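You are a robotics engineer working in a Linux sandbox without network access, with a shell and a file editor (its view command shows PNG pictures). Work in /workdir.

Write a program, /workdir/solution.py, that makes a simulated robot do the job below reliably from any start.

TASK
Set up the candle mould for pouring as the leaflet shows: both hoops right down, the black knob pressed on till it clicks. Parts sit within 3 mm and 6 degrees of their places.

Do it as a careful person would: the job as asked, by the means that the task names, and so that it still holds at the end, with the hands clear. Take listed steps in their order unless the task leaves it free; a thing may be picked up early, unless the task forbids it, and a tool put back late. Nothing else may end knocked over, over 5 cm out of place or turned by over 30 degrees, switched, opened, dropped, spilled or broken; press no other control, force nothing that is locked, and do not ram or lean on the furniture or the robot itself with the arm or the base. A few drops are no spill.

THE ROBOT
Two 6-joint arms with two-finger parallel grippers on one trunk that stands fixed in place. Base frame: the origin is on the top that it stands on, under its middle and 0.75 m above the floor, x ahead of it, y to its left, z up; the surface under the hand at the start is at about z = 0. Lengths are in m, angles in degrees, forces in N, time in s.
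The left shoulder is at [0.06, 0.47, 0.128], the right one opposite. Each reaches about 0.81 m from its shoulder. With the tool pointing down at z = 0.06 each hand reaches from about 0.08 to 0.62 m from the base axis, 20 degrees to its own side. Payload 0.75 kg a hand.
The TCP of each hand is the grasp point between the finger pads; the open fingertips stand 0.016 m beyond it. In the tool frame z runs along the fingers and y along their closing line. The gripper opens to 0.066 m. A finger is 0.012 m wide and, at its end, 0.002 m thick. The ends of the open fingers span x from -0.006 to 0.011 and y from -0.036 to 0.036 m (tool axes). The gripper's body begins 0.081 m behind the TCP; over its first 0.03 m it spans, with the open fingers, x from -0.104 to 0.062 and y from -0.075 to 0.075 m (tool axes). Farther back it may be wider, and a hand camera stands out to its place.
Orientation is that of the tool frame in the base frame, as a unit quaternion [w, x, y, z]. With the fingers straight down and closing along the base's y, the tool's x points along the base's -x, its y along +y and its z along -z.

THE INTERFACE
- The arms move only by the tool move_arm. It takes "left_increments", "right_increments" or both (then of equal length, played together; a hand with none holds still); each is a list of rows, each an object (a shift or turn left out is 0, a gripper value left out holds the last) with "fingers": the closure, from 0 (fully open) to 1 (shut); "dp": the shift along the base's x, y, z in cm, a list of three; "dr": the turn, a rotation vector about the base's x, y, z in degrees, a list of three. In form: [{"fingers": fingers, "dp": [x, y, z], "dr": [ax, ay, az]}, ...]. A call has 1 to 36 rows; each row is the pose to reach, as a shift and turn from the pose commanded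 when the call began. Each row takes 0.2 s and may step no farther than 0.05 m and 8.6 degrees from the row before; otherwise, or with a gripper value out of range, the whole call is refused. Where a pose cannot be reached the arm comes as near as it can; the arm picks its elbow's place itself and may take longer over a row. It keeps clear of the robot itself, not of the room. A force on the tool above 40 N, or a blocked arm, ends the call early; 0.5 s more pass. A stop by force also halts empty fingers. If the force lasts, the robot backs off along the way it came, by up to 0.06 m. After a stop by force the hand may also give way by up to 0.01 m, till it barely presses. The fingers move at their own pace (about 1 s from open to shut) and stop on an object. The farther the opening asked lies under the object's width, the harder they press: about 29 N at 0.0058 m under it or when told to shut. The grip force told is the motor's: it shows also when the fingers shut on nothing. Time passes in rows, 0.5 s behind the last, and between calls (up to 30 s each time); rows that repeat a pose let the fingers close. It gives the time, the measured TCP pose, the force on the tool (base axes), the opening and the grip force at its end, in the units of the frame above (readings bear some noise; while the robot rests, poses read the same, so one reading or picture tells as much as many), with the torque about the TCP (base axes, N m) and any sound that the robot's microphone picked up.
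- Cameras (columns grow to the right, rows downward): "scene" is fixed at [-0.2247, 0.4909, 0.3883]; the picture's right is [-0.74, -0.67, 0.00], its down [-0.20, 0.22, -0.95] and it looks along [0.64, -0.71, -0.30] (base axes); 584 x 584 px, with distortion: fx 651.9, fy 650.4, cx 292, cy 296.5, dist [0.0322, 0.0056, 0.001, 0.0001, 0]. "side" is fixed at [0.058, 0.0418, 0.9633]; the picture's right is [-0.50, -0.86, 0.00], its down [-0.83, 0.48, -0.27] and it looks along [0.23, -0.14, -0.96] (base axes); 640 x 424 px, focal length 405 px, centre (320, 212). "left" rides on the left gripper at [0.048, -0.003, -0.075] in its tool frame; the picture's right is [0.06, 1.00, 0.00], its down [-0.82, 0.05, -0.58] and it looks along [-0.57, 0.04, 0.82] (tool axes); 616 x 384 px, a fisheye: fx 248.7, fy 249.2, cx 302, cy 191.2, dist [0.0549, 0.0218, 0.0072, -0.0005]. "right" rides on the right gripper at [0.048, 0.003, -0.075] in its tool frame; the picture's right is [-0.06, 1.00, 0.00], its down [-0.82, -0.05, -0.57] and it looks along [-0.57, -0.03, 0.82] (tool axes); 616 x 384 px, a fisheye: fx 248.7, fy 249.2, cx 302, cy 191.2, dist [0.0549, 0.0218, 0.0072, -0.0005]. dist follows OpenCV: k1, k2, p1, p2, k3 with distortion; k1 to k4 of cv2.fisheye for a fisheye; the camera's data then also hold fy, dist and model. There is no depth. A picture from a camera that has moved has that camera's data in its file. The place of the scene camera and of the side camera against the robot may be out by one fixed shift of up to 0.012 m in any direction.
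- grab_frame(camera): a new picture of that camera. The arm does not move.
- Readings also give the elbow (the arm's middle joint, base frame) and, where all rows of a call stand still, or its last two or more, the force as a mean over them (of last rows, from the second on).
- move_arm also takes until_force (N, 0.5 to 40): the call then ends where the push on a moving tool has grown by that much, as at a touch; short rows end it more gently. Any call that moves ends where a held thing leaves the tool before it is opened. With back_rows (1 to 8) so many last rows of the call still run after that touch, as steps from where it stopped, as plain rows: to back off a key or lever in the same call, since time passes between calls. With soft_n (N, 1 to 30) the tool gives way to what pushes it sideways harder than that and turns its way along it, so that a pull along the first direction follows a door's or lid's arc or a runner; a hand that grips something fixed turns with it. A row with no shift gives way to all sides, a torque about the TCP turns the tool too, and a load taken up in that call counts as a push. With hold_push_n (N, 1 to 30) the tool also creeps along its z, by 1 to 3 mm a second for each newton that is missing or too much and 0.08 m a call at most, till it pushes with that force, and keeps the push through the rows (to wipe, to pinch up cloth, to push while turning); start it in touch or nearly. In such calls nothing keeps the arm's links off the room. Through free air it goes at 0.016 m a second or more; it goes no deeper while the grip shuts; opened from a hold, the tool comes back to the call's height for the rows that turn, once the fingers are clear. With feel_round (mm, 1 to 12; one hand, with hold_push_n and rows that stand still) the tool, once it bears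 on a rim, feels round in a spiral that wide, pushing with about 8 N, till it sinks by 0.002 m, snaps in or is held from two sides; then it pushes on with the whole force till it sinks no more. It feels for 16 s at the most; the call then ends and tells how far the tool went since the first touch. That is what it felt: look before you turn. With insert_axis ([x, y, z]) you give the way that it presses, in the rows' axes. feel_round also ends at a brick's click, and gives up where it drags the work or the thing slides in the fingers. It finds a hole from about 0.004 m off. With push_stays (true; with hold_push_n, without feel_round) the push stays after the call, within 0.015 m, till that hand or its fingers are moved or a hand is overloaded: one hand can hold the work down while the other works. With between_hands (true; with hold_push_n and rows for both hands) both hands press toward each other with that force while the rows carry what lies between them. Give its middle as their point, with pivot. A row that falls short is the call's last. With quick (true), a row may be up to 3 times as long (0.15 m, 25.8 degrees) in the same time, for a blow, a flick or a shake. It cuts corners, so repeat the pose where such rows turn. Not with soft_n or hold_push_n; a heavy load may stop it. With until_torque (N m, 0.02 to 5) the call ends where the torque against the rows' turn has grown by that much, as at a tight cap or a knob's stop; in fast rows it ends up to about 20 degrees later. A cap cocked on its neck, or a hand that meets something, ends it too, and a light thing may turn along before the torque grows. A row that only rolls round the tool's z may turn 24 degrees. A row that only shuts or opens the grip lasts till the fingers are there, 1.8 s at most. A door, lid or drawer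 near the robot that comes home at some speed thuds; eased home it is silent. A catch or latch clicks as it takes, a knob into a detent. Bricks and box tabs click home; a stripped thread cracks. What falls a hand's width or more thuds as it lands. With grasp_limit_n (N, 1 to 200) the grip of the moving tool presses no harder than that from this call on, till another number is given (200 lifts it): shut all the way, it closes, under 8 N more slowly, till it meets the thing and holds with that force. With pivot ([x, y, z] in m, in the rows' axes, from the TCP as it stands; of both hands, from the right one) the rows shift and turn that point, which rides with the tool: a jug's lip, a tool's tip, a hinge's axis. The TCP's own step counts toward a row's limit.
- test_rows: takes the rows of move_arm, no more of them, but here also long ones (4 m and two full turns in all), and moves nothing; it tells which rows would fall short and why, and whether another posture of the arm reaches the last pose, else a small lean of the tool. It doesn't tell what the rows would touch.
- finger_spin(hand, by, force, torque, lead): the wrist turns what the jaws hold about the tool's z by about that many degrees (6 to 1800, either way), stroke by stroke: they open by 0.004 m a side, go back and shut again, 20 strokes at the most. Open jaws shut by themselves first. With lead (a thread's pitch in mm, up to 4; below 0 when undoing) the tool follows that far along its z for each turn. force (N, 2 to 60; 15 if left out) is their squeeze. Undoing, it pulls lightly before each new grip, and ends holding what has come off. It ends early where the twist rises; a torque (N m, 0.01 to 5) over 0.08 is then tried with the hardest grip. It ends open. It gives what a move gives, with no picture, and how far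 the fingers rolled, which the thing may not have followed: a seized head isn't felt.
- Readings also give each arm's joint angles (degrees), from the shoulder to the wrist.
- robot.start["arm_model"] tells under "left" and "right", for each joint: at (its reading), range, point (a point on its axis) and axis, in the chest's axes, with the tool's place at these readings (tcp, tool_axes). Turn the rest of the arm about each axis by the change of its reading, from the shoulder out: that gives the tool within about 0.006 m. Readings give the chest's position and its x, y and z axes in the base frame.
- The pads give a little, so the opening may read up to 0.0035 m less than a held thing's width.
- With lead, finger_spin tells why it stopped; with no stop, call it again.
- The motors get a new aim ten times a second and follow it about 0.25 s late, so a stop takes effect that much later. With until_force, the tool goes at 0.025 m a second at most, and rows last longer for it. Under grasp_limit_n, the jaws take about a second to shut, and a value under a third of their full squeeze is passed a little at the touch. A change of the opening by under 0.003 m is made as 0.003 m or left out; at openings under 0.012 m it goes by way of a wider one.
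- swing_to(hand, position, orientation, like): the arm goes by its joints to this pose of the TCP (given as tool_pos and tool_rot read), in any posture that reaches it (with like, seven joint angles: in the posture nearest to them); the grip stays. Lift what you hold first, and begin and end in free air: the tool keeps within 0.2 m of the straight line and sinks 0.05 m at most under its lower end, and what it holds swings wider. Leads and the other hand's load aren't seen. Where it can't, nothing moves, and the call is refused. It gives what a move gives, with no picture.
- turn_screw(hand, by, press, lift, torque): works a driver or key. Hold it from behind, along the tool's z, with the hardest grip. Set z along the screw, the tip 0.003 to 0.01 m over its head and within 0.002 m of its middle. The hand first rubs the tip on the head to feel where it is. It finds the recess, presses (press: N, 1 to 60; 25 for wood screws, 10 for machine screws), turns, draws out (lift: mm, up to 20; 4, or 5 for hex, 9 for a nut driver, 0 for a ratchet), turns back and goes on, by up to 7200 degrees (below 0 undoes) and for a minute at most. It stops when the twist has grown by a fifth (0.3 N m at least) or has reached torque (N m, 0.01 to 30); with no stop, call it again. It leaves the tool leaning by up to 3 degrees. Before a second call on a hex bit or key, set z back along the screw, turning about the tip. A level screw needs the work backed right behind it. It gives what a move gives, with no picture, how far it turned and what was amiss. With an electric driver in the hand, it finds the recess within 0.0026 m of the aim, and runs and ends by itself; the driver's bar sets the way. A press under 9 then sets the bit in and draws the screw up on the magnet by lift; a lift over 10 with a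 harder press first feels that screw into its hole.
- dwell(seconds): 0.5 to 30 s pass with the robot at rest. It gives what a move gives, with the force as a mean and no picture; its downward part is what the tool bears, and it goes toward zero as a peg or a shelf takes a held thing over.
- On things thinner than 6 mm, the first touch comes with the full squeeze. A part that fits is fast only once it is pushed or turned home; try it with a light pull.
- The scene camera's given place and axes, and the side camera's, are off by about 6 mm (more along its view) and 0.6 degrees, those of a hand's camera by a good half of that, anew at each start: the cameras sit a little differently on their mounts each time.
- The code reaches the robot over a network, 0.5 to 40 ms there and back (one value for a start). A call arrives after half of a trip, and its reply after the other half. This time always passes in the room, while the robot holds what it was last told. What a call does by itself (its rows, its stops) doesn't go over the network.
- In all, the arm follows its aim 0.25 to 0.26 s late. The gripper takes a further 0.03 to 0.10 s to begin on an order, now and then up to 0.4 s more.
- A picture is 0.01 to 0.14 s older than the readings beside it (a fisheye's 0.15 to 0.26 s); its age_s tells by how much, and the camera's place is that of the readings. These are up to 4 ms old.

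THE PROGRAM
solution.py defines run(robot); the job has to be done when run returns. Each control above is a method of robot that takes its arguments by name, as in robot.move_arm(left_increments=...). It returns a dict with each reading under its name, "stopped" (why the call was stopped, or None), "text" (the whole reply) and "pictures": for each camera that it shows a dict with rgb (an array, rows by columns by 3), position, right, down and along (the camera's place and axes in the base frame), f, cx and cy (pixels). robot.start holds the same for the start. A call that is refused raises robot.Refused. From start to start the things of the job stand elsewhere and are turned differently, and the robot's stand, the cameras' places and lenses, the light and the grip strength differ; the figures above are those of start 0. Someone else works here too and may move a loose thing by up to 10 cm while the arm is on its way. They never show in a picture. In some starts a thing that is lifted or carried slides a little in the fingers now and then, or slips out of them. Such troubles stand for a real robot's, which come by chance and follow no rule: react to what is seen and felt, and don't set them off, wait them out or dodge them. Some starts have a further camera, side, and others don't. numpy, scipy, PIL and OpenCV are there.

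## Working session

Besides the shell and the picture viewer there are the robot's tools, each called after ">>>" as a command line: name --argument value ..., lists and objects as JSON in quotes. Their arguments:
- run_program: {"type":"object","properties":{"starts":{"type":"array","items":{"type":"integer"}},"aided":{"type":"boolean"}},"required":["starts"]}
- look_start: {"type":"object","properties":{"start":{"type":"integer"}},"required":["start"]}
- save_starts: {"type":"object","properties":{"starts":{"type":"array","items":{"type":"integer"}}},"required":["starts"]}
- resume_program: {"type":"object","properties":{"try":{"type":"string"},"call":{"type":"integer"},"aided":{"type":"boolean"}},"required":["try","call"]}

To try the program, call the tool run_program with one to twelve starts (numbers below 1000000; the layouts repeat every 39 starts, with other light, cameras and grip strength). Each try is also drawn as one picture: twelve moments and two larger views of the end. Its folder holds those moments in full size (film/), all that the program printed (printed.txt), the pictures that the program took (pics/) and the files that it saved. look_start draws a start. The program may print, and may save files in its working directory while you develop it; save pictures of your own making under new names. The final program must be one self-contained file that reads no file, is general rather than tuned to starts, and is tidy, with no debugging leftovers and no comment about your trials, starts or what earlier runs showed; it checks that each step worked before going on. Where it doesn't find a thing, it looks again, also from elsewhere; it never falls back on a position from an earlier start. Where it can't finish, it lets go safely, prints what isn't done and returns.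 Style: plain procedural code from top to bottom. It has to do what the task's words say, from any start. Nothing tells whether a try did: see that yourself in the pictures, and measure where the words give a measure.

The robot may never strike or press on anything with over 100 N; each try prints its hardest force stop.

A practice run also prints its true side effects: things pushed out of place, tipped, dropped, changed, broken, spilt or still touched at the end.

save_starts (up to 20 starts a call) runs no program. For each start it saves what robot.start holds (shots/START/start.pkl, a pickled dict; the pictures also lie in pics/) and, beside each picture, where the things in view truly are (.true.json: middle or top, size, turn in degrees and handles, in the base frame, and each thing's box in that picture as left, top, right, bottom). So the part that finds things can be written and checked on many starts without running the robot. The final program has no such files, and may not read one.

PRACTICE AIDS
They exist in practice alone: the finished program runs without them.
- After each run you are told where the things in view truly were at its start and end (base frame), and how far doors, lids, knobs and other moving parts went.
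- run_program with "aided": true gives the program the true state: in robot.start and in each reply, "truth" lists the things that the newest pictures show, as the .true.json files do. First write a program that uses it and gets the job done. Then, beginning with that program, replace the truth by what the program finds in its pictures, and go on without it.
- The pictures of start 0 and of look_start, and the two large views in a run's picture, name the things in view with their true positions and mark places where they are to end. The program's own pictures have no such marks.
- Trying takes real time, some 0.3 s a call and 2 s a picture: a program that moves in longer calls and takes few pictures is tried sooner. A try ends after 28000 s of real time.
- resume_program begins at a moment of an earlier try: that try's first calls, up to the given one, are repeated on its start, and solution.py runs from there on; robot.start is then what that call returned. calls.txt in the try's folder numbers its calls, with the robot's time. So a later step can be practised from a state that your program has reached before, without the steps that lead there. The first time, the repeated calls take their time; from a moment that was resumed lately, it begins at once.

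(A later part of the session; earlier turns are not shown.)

View /tmp/m645.png

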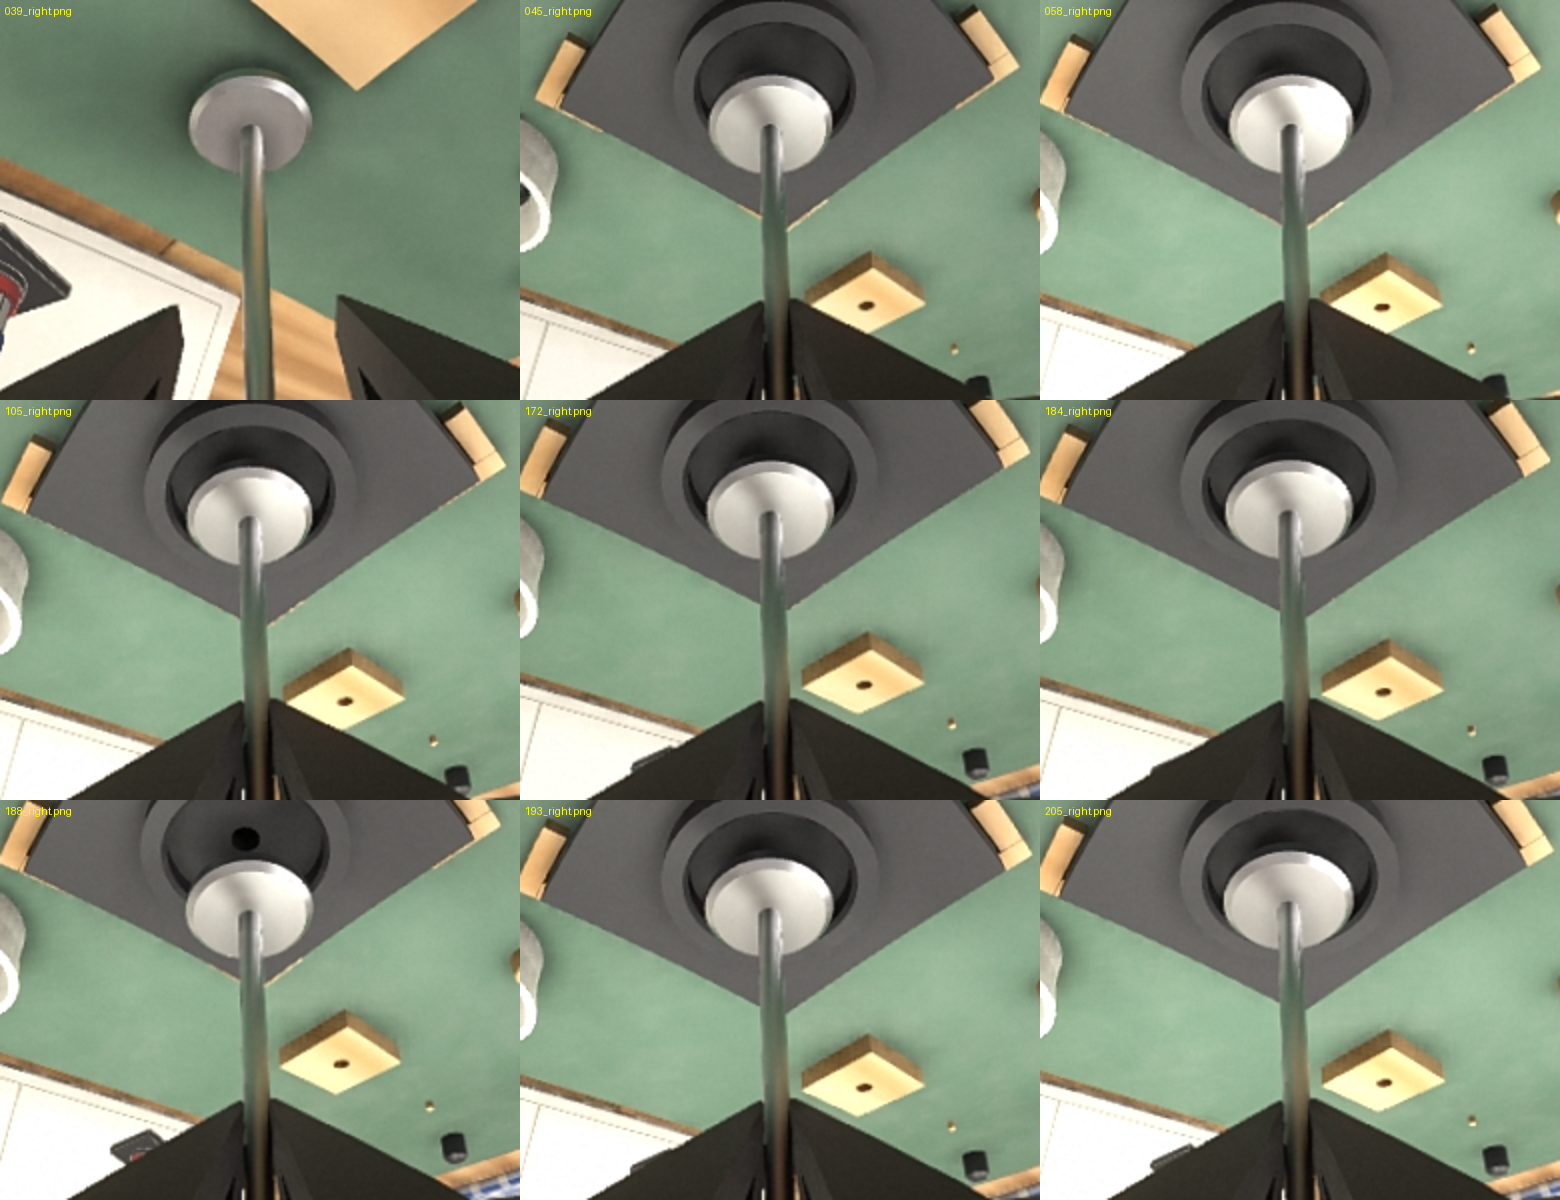

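```bash
cat /tmp/bash_jobs.1000/395d3b094b56/stdout | tail -80; cat /tmp/bash_jobs.1000/395d3b094b56/stderr | tail; cd /workdir; ls; ls src; wc -l src/*; cat dev/t63.py
```

```text
055_start644 14 pin old 0.22/26 [-21.2  -1.8   8.3   0.5 -11.1   0.1] new 0.36/36 [-23.   -2.2  22.4   0.7 -11.5   0.2]
055_start644 15 pin old 0.20/10 [-16.6   2.3  -0.4  -0.6 -13.9   0.2] new 0.20/26 [ 13.    2.  -11.6  -0.5   3.2  -0. ]
055_start644 16 pin old 0.19/10 [ 0.9 -2.9  1.2  1.2  0.4 -0.3] new 0.43/19 [-35.5   2.2   2.8  -0.9 -11.4  -1.1]
055_start644 17 pin old 0.22/12 [ 3.2 -0.1 -1.3 -0.   1.  -0.8] new 0.30/18 [ 6.7 -0.1  0.1  0.1  2.1  0.1]
055_start644 18 pin old 0.17/10 [ 6.4 -1.3 11.4  0.2  2.9  0.2] new 0.27/20 [-19.5   2.6 -18.9  -0.6 -11.8  -0.4]
055_start644 19 pin old 0.12/8 [-0.6  0.8  1.2 -0.4 -0.1  0.4] new 0.43/11 [-8.1 -0.3 18.5  0.3 -0.4 -0.3]
055_start644 39 half old 0.32/67 [-10.6  -1.1  -8.1   0.   -6.9  -0.3] new 0.38/76 [-13.4  -1.6  -2.9   1.1  -7.7  -1.1]
055_start644 41 half old 0.30/55 [-9.5  2.  -0.3 -1.7 -7.9  3.3] new 0.37/75 [ 2.  -0.8 -3.3  0.6  0.2  0.1]
030_start193 37 half old 0.23/48 [-0.  -1.5 -0.9  0.1  2.4 -1. ] new 0.31/63 [ 0.3 -1.1 -2.8 -0.2  5.2 -0.5]
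030_start190 15 pin old 0.49/115 [-0.3 -0.3 -0.   0.1 -0.2 -0. ] new 0.56/129 [ 0.4 -0.1 -5.2  0.1  0.5 -0. ]
030_start190 65 bar old 0.42/64 [-0.3  0.2  0.5 -0.9  0.2  0.1] new 0.50/80 [-0.2  0.4  0.2 -1.6  0.2  2.9]
026_start160 14 pin old 0.17/6 [-53.6  -2.5 -13.5   0.5 -29.4   1.3] new 0.16/40 [27.7  1.6 -6.1 -0.4 21.9  0.2]
026_start160 15 pin old 0.19/7 [-5.7 -0.3 -2.3 -0.4 -2.7 -0.1] new 0.31/11 [ 0.6 -1.2 -0.3  0.5 -0.   0.5]
026_start160 16 pin old 0.14/6 [ 1.2 -1.4  0.8  0.1  0.5  0.8] new 0.21/12 [-12.5  -0.9  -0.7  -0.1  -4.2   0.1]
490 events {'red': np.float64(2.26), 'blue': np.float64(2.21), 'half': np.float64(1.48), 'pin': np.float64(2.36), 'knob': np.float64(0.86), 'collar': np.float64(2.34), 'bar': np.float64(1.51

real	10m31.967s
user	19m49.759s
sys	0m5.075s
__pycache__
build.sh
dev
final.sh
mkresume.sh
pics
runs
shots
solution.py
src
src_016
src_018
src_019
src_020
src_022
src_025
src_028
src_032
src_042
src_053
start0
a_shapes.py
b_vision.py
c_arms.py
d_find.py
e_plan.py
f_do.py
x_run.py
x_survey.py
z_dev.py
  260 src/a_shapes.py
  281 src/b_vision.py
  389 src/c_arms.py
  229 src/d_find.py
  362 src/e_plan.py
  440 src/f_do.py
   41 src/x_run.py
    4 src/x_survey.py
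   52 src/z_dev.py
 2058 total
"""new fit_held against the old one on logged pictures"""
from collect import *
import time,glob,sys
from multiprocessing import Pool
S=load(); O=load('/workdir/src_053/final_053.py'); MM,DEG=S.MM,S.DEG
def one(run):
    D=collect(run); out=[]
    for e in D['events']:
        if e['tag']!='held': continue
        if len(sys.argv)>2 and e['was']['kind'] not in sys.argv[2].split(','): continue
        state(S,e); state(O,e); cam=full(S,D,e['cam'],e['pic']); was=dict(e['was'],solids=S.SHAPES[e['was']['kind']])
        t=time.process_time(); n=S.fit_held(cam,was); t=time.process_time()-t; o=O.fit_held(cam,was)
        def ch(f):
            h=S.relative(cam['tool'],f); return np.r_[(h['p']-was['p'])*1e3,S.rotvec(h['R']@was['R'].T)/DEG]
        orat=S.rated(cam,o,S.surroundings(cam,was['name']))
        out.append(dict(run=run,pic=e['pic'],kind=was['kind'],new=ch(n),old=ch(o),nf=(n['fit'],n['support']),of=(orat['fit'],orat['support']),t=t,n=n,o=o))
    return out
if __name__=='__main__':
    runs=sorted(f.split('/')[-2] for f in glob.glob('/workdir/runs/*/cams.pkl'))[::-1]; runs=[r for r in runs if int(r[:3])>=int(sys.argv[1])]; R=[]
    with Pool(2) as p:
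        for out in p.imap(one,runs):
            R+=out
            for r in out:
                if np.linalg.norm((r['new']-r['old'])[:3])>1.5 or np.linalg.norm((r['new']-r['old'])[3:])>2.5:
                    print(r['run'],r['pic'],r['kind'],'old %.2f/%.0f'%r['of'],r['old'].round(1),'new %.2f/%.0f'%r['nf'],r['new'].round(1),flush=True)
    pickle.dump(R,open('/tmp/held_cmp.pkl','wb')); print(len(R),'events',{k:round(np.mean([r['t'] for r in R if r['kind']==k]),2) for k in set(r['kind'] for r in R)})
```

```bash
cd /workdir; cat src/f_do.py
```

```text
# ---------------------------------------------------------------- handling

def closure(opening):
    return float(np.clip(1 - opening / FULL_OPENING, 0, 1))


def set_fingers(robot, hand, opening):
    arm = ARM[hand]
    return send(robot, hand, [arm["q"] - sag(arm["q"]) + arm["bias"]] * (4 if opening else 7), closure(opening))


def retire(robot, hand):
    """Take a hand out to its side by a clear way."""
    home = robot_pose(hand, *PARK[hand])
    if norm(tool_of(hand)["p"] - home["p"]) > 0.03:
        go(robot, hand, route(hand, home, ARM[hand]["opening"]))


def travel(robot, hand, goal, opening=None):
    """Take a hand to a pose by a clear way, with the other arm out of it."""
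    retire(robot, "left" if hand == "right" else "right")
    poses = route(hand, goal, max(opening or 0, ARM[hand]["opening"]))
    go(robot, hand, poses, None if opening is None else closure(opening))


def settle(robot, hand, goal, point, tolerance, tries=5):
    """Nudge the tool until its point lies, sideways, within tolerance of where the goal pose has it."""
    for _ in range(tries):
        miss = world(goal, point) - world(tool_of(hand), point)
        if norm(miss[:2]) < tolerance and abs(miss[2]) < 1.5 * MM:
            break
        go(robot, hand, [goal], step=0.004)
    trace("settle", _, world(goal, point) - world(tool_of(hand), point))


def view(robot, hand, point, back, height, swing=0.0):
    travel(robot, hand, viewpoint(hand, point, back, height, swing), FULL_OPENING)
    return look(robot, hand)


def held_part(hand):
    return carried(tool_of(hand), ARM[hand]["holds"])


def foot_height(hand):
    return held_part(hand)["p"][2] / MM


def gripping(hand, held):
    return max(1.2 * MM, held["width"] - 7 * MM) < ARM[hand]["opening"] < held["width"] + 4.5 * MM


def centred(held):
    """A held part as the shut fingers have it: midway between the pads, and flat against them."""
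    axis, pinch = held["R"][:, 2], world(held, held["pinch"])
    level = turn(np.cross(axis, axis * [1, 0, 1]))
    return dict(held, R=level @ held["R"], p=pinch * [1, 0, 1] + level @ (held["p"] - pinch))


def check_held(robot, hand):
    """Measure how the part sits in the fingers; it may have slid or swung."""
    cam, held = look(robot, hand), ARM[hand]["holds"]
    if not gripping(hand, held):
        raise RuntimeError("it is no longer in the fingers")
    ARM[hand]["holds"] = relative(cam["tool"], fit_held(cam, held))
    trace("held", cam, carried(cam["tool"], ARM[hand]["holds"]), held)
    if norm(rotvec(ARM[hand]["holds"]["R"] @ held["R"].T)) > 8 * DEG:
        raise RuntimeError("it has swung in the fingers")
    return cam


def fit_held(cam, held):
    """Fit a held part to a picture.  It stays as it sat unless it has clearly swung or slid between the pads."""
    tool = cam["tool"]
    part, others, pad = carried(tool, held), surroundings(cam, held["name"]), world(tool, PAD)
    turns = lattice([0], span(4, 1.0), [0]) * DEG @ tool["R"].T
    shifts = lattice(span(7.2, 1.2), span(0.8, 0.8), span(4, 2.0)) * MM @ tool["R"].T
    cov = spread([1.5, 3, 2], [2, 0.7, 2], tool["R"], tool["R"])
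    swings, spins, slides = span(40, 8), [0], np.arange(-8, 30 if held["kind"] == "pin" else 9, 8)
    if held["kind"] == "half":
        swings, spins = span(16, 8), span(9, 9) if shows_yaw(held) else [0]
    guesses = [part]
    for swing, spin, slide in lattice(swings, spins, slides):
        R = turn(swing * DEG * tool["R"][:, 1]) @ turn(spin * DEG * part["R"][:, 2])
        guess = turned(part, R, pad, -slide * MM * R @ part["R"][:, 2])
        guesses.append(best_shift([cam], guess, others, pad, turns, shifts))
    same, *moved = (rated(cam, refine([cam], b, others, cov, FINE, local(b, pad)), others) for b in guesses)
    best = max(moved, key=lambda part: part["support"] * part["fit"])
    return best if clearly_better(best, same) else same


def check_base(cam):
    """The base has a little play in its brackets: note where it is now."""
    cov = spread([0.01, 0.01, 0.3], [0.4, 0.4, 0.01])
    SCENE["base"] = refine([cam], SCENE["base"], [SCENE["board"]] + things(cam), cov, FINE)


def lose(name, why):
    LAST_SEEN[name] = middle(PARTS.pop(name)) * [1, 1, 0]
    raise RuntimeError(why)


def check_loose(cam, name):
    """Note where a loose part is now, or give it up as lost if it isn't about where it was."""
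    part = fit_loose([cam], PARTS[name], name)
    trace("fit", cam, part, PARTS[name])
    if part["fit"] < (0.22 if stands(part) else 0.13):
        lose(name, "it isn't where it was")
    PARTS[name] = part
    if face_down(part):
        other = fit_loose([cam], turned(part, turn(np.pi * part["R"][:, 0]), middle(part)), name)
        if clearly_better(other, part):
            PARTS[name] = other
            raise RuntimeError("it lies the other way round")


def in_sight(hand, tool, point):
    cam = dict(ARM[hand]["lens"], **carried(tool, ARM[hand]["mount"]))
    return in_view(cam, project(cam, point + 0.015 * np.vstack([np.eye(3), -np.eye(3)]))).all()


def search(robot, name, sought=0):
    """Look for a part: first round where it was last seen, then all over the board.  True if it was found.

    The more often it has been sought in vain, the less is asked of a find, and the views differ each time.
    """
    cams, near = [], LAST_SEEN.pop(name, None)
    if near is not None:
        hand = min(HANDS, key=lambda h: norm(near - ARM[h]["errors"][6:9]) + 0.1 * (h == "left"))
        for back, swing in ((0.06, 0), (0.0, 50 * DEG), (0.0, -50 * DEG)):
            cams.append(view(robot, hand, near, back, 0.24, swing))
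            if len(cams) > 1 and find_again(cams, name):
                return True
    for hand in HANDS:
        for pose in survey_poses(hand, SURVEY_SHIFTS[sought]):
            if clearance(pose, FULL_OPENING, obstacles()) > 0.015:
                travel(robot, hand, pose, FULL_OPENING)
                cams.append(look(robot, hand))
    return find_again(cams, name, 0.9 ** sought)


def grasp(robot, name):
    """Shut the fingers of the better hand on a part, checking its place on the way.  Gives that hand."""
    _, hand, held = take_plan(name, PARTS[name], obstacles(name), HANDS, 2)
    trace("take", name, _, hand, held)
    if hand is None:
        lose(name, "neither hand can get at it")
    if in_sight(hand, hover(PARTS[name], held), PARTS[name]["p"]):
        travel(robot, hand, hover(PARTS[name], held), held["opening"])
        check_loose(look(robot, hand), name)
    else:
        check_loose(view(robot, hand, PARTS[name]["p"], 0.05, 0.2), name)
        travel(robot, hand, hover(PARTS[name], held), held["opening"])
    go(robot, hand, [hover(PARTS[name], held), tool_for(PARTS[name], held)], step=0.012)
    check_loose(look(robot, hand), name)
    settle(robot, hand, tool_for(PARTS[name], held), PAD, 1.0 * MM, 3)
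    set_fingers(robot, hand, 0)
    trace("shut", hand, ARM[hand]["opening"])
    if not gripping(hand, held):
        lose(name, "the fingers missed it")
    part = relative(tool_of(hand), PARTS.pop(name))
    ARM[hand]["holds"] = centred(dict(held, name=name, p=part["p"], R=part["R"], taken_at=tool_of(hand)))
    return hand


def take(robot, name):
    hand = grasp(robot, name)
    go(robot, hand, [raised(tool_of(hand), 0.02)], step=0.012)


def let_go(robot, hand):
    part = held_part(hand)
    set_fingers(robot, hand, part["opening"])
    PARTS[part["name"]], ARM[hand]["holds"] = part, None
    withdraw(robot, hand)


def withdraw(robot, hand):
    """Draw the empty hand back along its fingers until nothing is near them."""
    tool, opening, cloud, goal = tool_of(hand), ARM[hand]["opening"], obstacles(), None
    tight = min(0.008, 0.5 * clearance(tool, opening, cloud))
    for back in np.arange(0.02, 0.15, 0.01):
        pose = backed(tool, back)
        if joints_to(hand, pose) is None or (back > 0.05 and clearance(pose, opening, cloud) < tight):
            break
        goal = pose
        if clearance(pose, 0, cloud) > 0.016 and headroom(pose) > 0.03:
            break
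    if goal:
        go(robot, hand, [goal], step=0.012)


def put_down(robot, hand, due):
    """Put the held part on the mat, where the right hand can take it well."""
    arm = ARM[hand]
    name, place = arm["holds"]["name"], rest_plan(hand, arm["holds"], due)

    def over_place(height):
        return raised(tool_for(landing(place, arm["holds"]), arm["holds"]), height)

    travel(robot, hand, over_place(0.02))
    check_held(robot, hand)
    settle(robot, hand, over_place(0.005), arm["holds"]["p"], 2 * MM, 2)
    go(robot, hand, [over_place(-0.002)], step=0.004, free=False)
    trace("foot", "put", held_part(hand))
    let_go(robot, hand)
    PARTS[name] = dict(place, name=name, p=np.r_[PARTS[name]["p"][:2], place["p"][2]])


def put_back(robot, hand):
    """Put the held part back where it was taken from."""
    goal = ARM[hand]["holds"]["taken_at"]
    travel(robot, hand, raised(goal, 0.02))
    go(robot, hand, [goal], step=0.004, free=False)
    let_go(robot, hand)


def over_base(hand, z, yaw, aside=(0, 0)):
    """The tool's pose that stands the held part over the base: its foot z mm high, and aside (mm) off the axis."""
    p = SCENE["base"]["p"] * [1, 1, 0] + rz(yaw) @ np.r_[aside, z] * MM
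    return tool_for(dict(p=p, R=rz(yaw)), ARM[hand]["holds"])


def dip(robot, hand, yaw, aside):
    """Dip the pin's spigot into its hole with the shoulder alone, so that no other joint jerks it aside."""
    arm, rim = ARM[hand], SEATS["pin"]["rim"]
    way = jacobian(chain(arm["q"] + arm["errors"][:6]), held_part(hand)["p"] - arm["errors"][6:9])[3:, 1]
    start = over_base(hand, rim, yaw, aside)
    settle(robot, hand, dict(start, p=start["p"] + 2.5 * MM * way / way[2]), arm["holds"]["p"], 0.45 * MM, 8)
    swing = (rim - 4 - foot_height(hand)) * MM / way[2]
    drive(robot, hand, [arm["q"] + [0, share * swing, 0, 0, 0, 0] for share in (0.4, 0.7, 1)], free=False)
    trace("foot", "dip", held_part(hand))
    return foot_height(hand) < rim - 1.7


def lower(robot, hand, name, yaw, aside):
    """Lower the held part by its stages.  False if it comes to rest too high."""
    seat = SEATS[name]
    if name != "pin":
        settle(robot, hand, over_base(hand, seat["rim"] + 2.5, yaw, aside), ARM[hand]["holds"]["p"], 0.6 * MM)
    elif not dip(robot, hand, yaw, aside):
        return False
    for z in seat["stages"]:
        go(robot, hand, [over_base(hand, z, yaw, aside)], step=0.004, free=False)
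        trace("foot", z, held_part(hand))
        if foot_height(hand) > max(z, seat["rest"]) + 3.4:
            return False
    return True


def clicked():
    return "snap" in SCENE["heard"] or "click" in SCENE["heard"]


def press_home(robot, hand, yaw):
    """Press the knob harder and harder until it clicks."""
    for z in (152, 148, 143, 137, 130):
        go(robot, hand, [over_base(hand, z, yaw)], step=0.003, free=False)
        trace("foot", z, held_part(hand))
        if clicked():
            break
    return clicked()


def leave_seated(robot, hand, name, yaw):
    """Let go of a seated part.  The pin leans as bar and knob are left, so they are first set over the axis."""
    if name in UNGUIDED:
        settle(robot, hand, over_base(hand, SEATS[name]["rest"] - 0.5, yaw), ARM[hand]["holds"]["p"], 0.7 * MM, 4)
    let_go(robot, hand)


def seat_part(robot, hand, name, yaw):
    """Bring the held part over the mould, line it up by sight and lower it; lift it and try again if it sticks.

    A half comes in from its own side.  Later tries aim at points round the measured axis.
    """
    seat, side = SEATS[name], np.array([KINDS[name] == "half", 0.0])
    travel(robot, hand, over_base(hand, seat["clear"], yaw, 55 * side))
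    check_base(check_held(robot, hand))
    if side.any() or seat["clear"] - seat["rim"] > 30:
        go(robot, hand, [over_base(hand, seat["clear"], yaw, 55 * side),
                         over_base(hand, seat["rim"] + 9, yaw, 8 * side)], step=0.01)
        check_base(check_held(robot, hand))
    for attempt in range(14):
        SCENE["heard"] = ""
        aside = 0.5 * side + 0.5 * np.sqrt(max(0, attempt - 1)) * rz(2.4 * attempt)[:2, 0]
        if lower(robot, hand, name, yaw, aside) and (name != "knob" or press_home(robot, hand, yaw)):
            leave_seated(robot, hand, name, yaw)
            return
        go(robot, hand, [over_base(hand, seat["rim"] + 7, yaw, 1.5 * side)], step=0.006, free=False)
        check_base(check_held(robot, hand))
    raise RuntimeError("it won't go down")


def yaw_of(part):
    return np.arctan2(part["R"][1, 0], part["R"][0, 0])


def yaw_for(part):
    """The yaw nearest to its own that a part may have on the mould."""
    allowed = np.array(SEATS[part["name"]].get("yaws", [yaw_of(part) / DEG])) * DEG
    return allowed[np.abs(wrap(allowed - yaw_of(part))).argmin()]


def in_place(name, yaw=0.0):
    p = SCENE["base"]["p"] * [1, 1, 0] + SEATS[name]["rest"] * MM * UP
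    return dict(body(SHAPES[KINDS[name]], p, rz(yaw)), kind=KINDS[name], name=name)


def fit_seated(cams, place):
    """Fit a part on the mould.  It is in its place unless it is clearly higher, aside or askew."""
    seat, others = SEATS[place["name"]], surroundings(None, place["name"])
    play = 12 if place["name"] in UNGUIDED else 0
    tilt, spin = dict(pin=(6, 0), half=(6, 30), bar=(0, 15), knob=(6, 0)).get(place["kind"], (21, 0))
    shifts = lattice(span(play, 1), span(play, 1), np.arange(-2, seat["rim"] - seat["rest"] + 6)) * MM
    turns = lattice(span(tilt, 3), span(tilt, 3), span(spin, 3)) * DEG
    yaws = range(-60, 91, 30) if place["kind"] == "bar" else [0]
    guesses = [dict(place, R=rz(yaw * DEG) @ place["R"]) for yaw in yaws]
    guesses += [best_shift(cams, part, others, part["p"], np.zeros((1, 3)), shifts) for part in guesses]
    guesses = [best_shift(cams, part, others, part["p"], turns, np.outer(span(4, 1), UP) * MM) for part in guesses]
    cov = spread([2, 2, 4], [0.6 + play / 8, 0.6 + play / 8, 3])
    there, *moved = (refine(cams, part, others, cov, FINE) for part in [place] + guesses)
    best = max(moved, key=lambda part: part["support"] * part["fit"])
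    return best if clearly_better(best, there) else there


def judge(robot, name):
    """Look at the mould from two sides and note where the part has come to rest.  True if that is its place."""
    place, height = in_place(name, yaw_for(PARTS[name])), 0.16 if SEATS[name]["rest"] < 100 else 0.21
    cams = [view(robot, "right", place["p"], 0.09, height, swing * DEG) for swing in (-35, 35)]
    least_fit = 0.36 if PARTS[name].get("guessed") else 0.25
    PARTS[name] = part = fit_seated(cams, place)
    trace("judge", cams[-1], part, place)
    if part["fit"] < least_fit:
        lose(name, "it isn't on the mould")
    error, (aside, askew) = relative(place, part), (2, 3.5) if name in UNGUIDED else (3, 4.5)
    if norm(error["p"][:2]) > aside * MM or abs(error["p"][2]) > 2.5 * MM or norm(rotvec(error["R"])) > askew * DEG:
        return False
    PARTS[name] = place
    return name != "knob" or clicked()


def ease_down(robot, name):
    """Grip a part that sits too high or askew on the mould, straighten it and press it down.  True if it went."""
    hand = grasp(robot, name)
    yaw, rest = yaw_for(held_part(hand)), SEATS[name]["rest"]
    for z in (foot_height(hand) + 2, rest - 5):
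        go(robot, hand, [over_base(hand, z, yaw)], step=0.004, free=False)
    trace("foot", "ease", held_part(hand))
    down = press_home(robot, hand, yaw) if name == "knob" else foot_height(hand) < rest + 2.5
    leave_seated(robot, hand, name, yaw)
    return down


def bar_is_down():
    capped = "knob" in PARTS and on_mould(PARTS["knob"])
    return capped or PARTS["bar"]["p"][2] < (SEATS["bar"]["rest"] + 2.5) * MM


def square_bar(robot):
    """Pinch a wing of the bar, which is down but askew, and bring it round to its place.  True if it came along."""
    place, cloud = in_place("bar", yaw_for(PARTS["bar"])), obstacles("bar")
    bar = dict(in_place("bar", yaw_of(PARTS["bar"])), p=np.r_[PARTS["bar"]["p"][:2], place["p"][2]])
    wings = [grip("bar", yaw, 0, (x, 0, 9), 12, 14, 0) for yaw in (0, 180) for x in (-26, 26)]
    cost, held = cheapest((handling_cost("right", bar, held, cloud) + handling_cost("right", place, held, cloud), held)
                          for held in wings)
    if cost == np.inf:
        raise RuntimeError("its wings are out of reach")
    travel(robot, "right", hover(bar, held), held["opening"])
    look(robot, "right")
    go(robot, "right", [hover(bar, held), tool_for(bar, held)], step=0.012)
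    settle(robot, "right", tool_for(bar, held), PAD, 1.0 * MM, 3)
    set_fingers(robot, "right", 0)
    trace("shut", "right", ARM["right"]["opening"])
    pinched = gripping("right", held)
    if pinched:
        go(robot, "right", [tool_for(place, held)], step=0.004, free=False)
        settle(robot, "right", tool_for(place, held), held["p"], 0.7 * MM, 4)
        PARTS["bar"] = place
    set_fingers(robot, "right", held["opening"])
    withdraw(robot, "right")
    return pinched


def recover(robot):
    """After a mishap: give up a part that has left the fingers, lift one that hasn't, and draw an empty hand back."""
    for hand, arm in ARM.items():
        if arm["holds"]:
            heed(robot.dwell(seconds=1.5))
            part = held_part(hand)
            at_mould = norm(part["p"][:2]) < 0.02
            if not gripping(hand, part):
                LAST_SEEN[part["name"]], arm["holds"] = middle(part) * [1, 1, 0], None
                if at_mould:
                    PARTS[part["name"]] = dict(part, p=part["p"] * UP, R=rz(yaw_for(part)), guessed=True)
            elif at_mould and lowest_point(part) < SEATS[part["name"]]["clear"] * MM - 0.005:
                rise = SEATS[part["name"]]["clear"] * MM - lowest_point(part)
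                go(robot, hand, [raised(tool_of(hand), rise)], step=0.01, free=False)
        if not arm["holds"] and tool_of(hand)["p"][2] < 0.2:
            set_fingers(robot, hand, min(FULL_OPENING, arm["opening"] + 0.006))
            withdraw(robot, hand)


def install(robot, name):
    """Get one part into its place, whatever state it is in.  True once it is seen there, or felt there thrice."""
    felt, sought, troubled = 0, 0, False
    for _ in range(24):
        trace("mark", name)
        try:
            if troubled:
                troubled = False
                recover(robot)
            hand = next((hand for hand in HANDS if ARM[hand]["holds"]), None)
            if hand:
                held = ARM[hand]["holds"]
                cost, yaw = seat_plan(hand, held["name"], held, obstacles())
                if held["name"] != name or cost > DETOUR[held["kind"]]:
                    put_down(robot, hand, name)
                else:
                    seat_part(robot, hand, name, yaw)
            elif name not in PARTS:
                if not search(robot, name, sought):
                    if sought == 2:
                        raise LookupError("it is nowhere to be seen")
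                    print(f"{name}: it isn't on the board; it may have fallen onto the mould")
                    PARTS[name], sought = dict(in_place(name), guessed=True), sought + 1
            elif not on_mould(PARTS[name]):
                take(robot, first_to_take(name))
            elif judge(robot, name) or felt == 3:
                return True
            elif name == "bar" and bar_is_down():
                felt += square_bar(robot)
            else:
                felt += ease_down(robot, name)
        except RuntimeError as trouble:
            print(f"{name}: {trouble}")
            troubled = True
    return False
```

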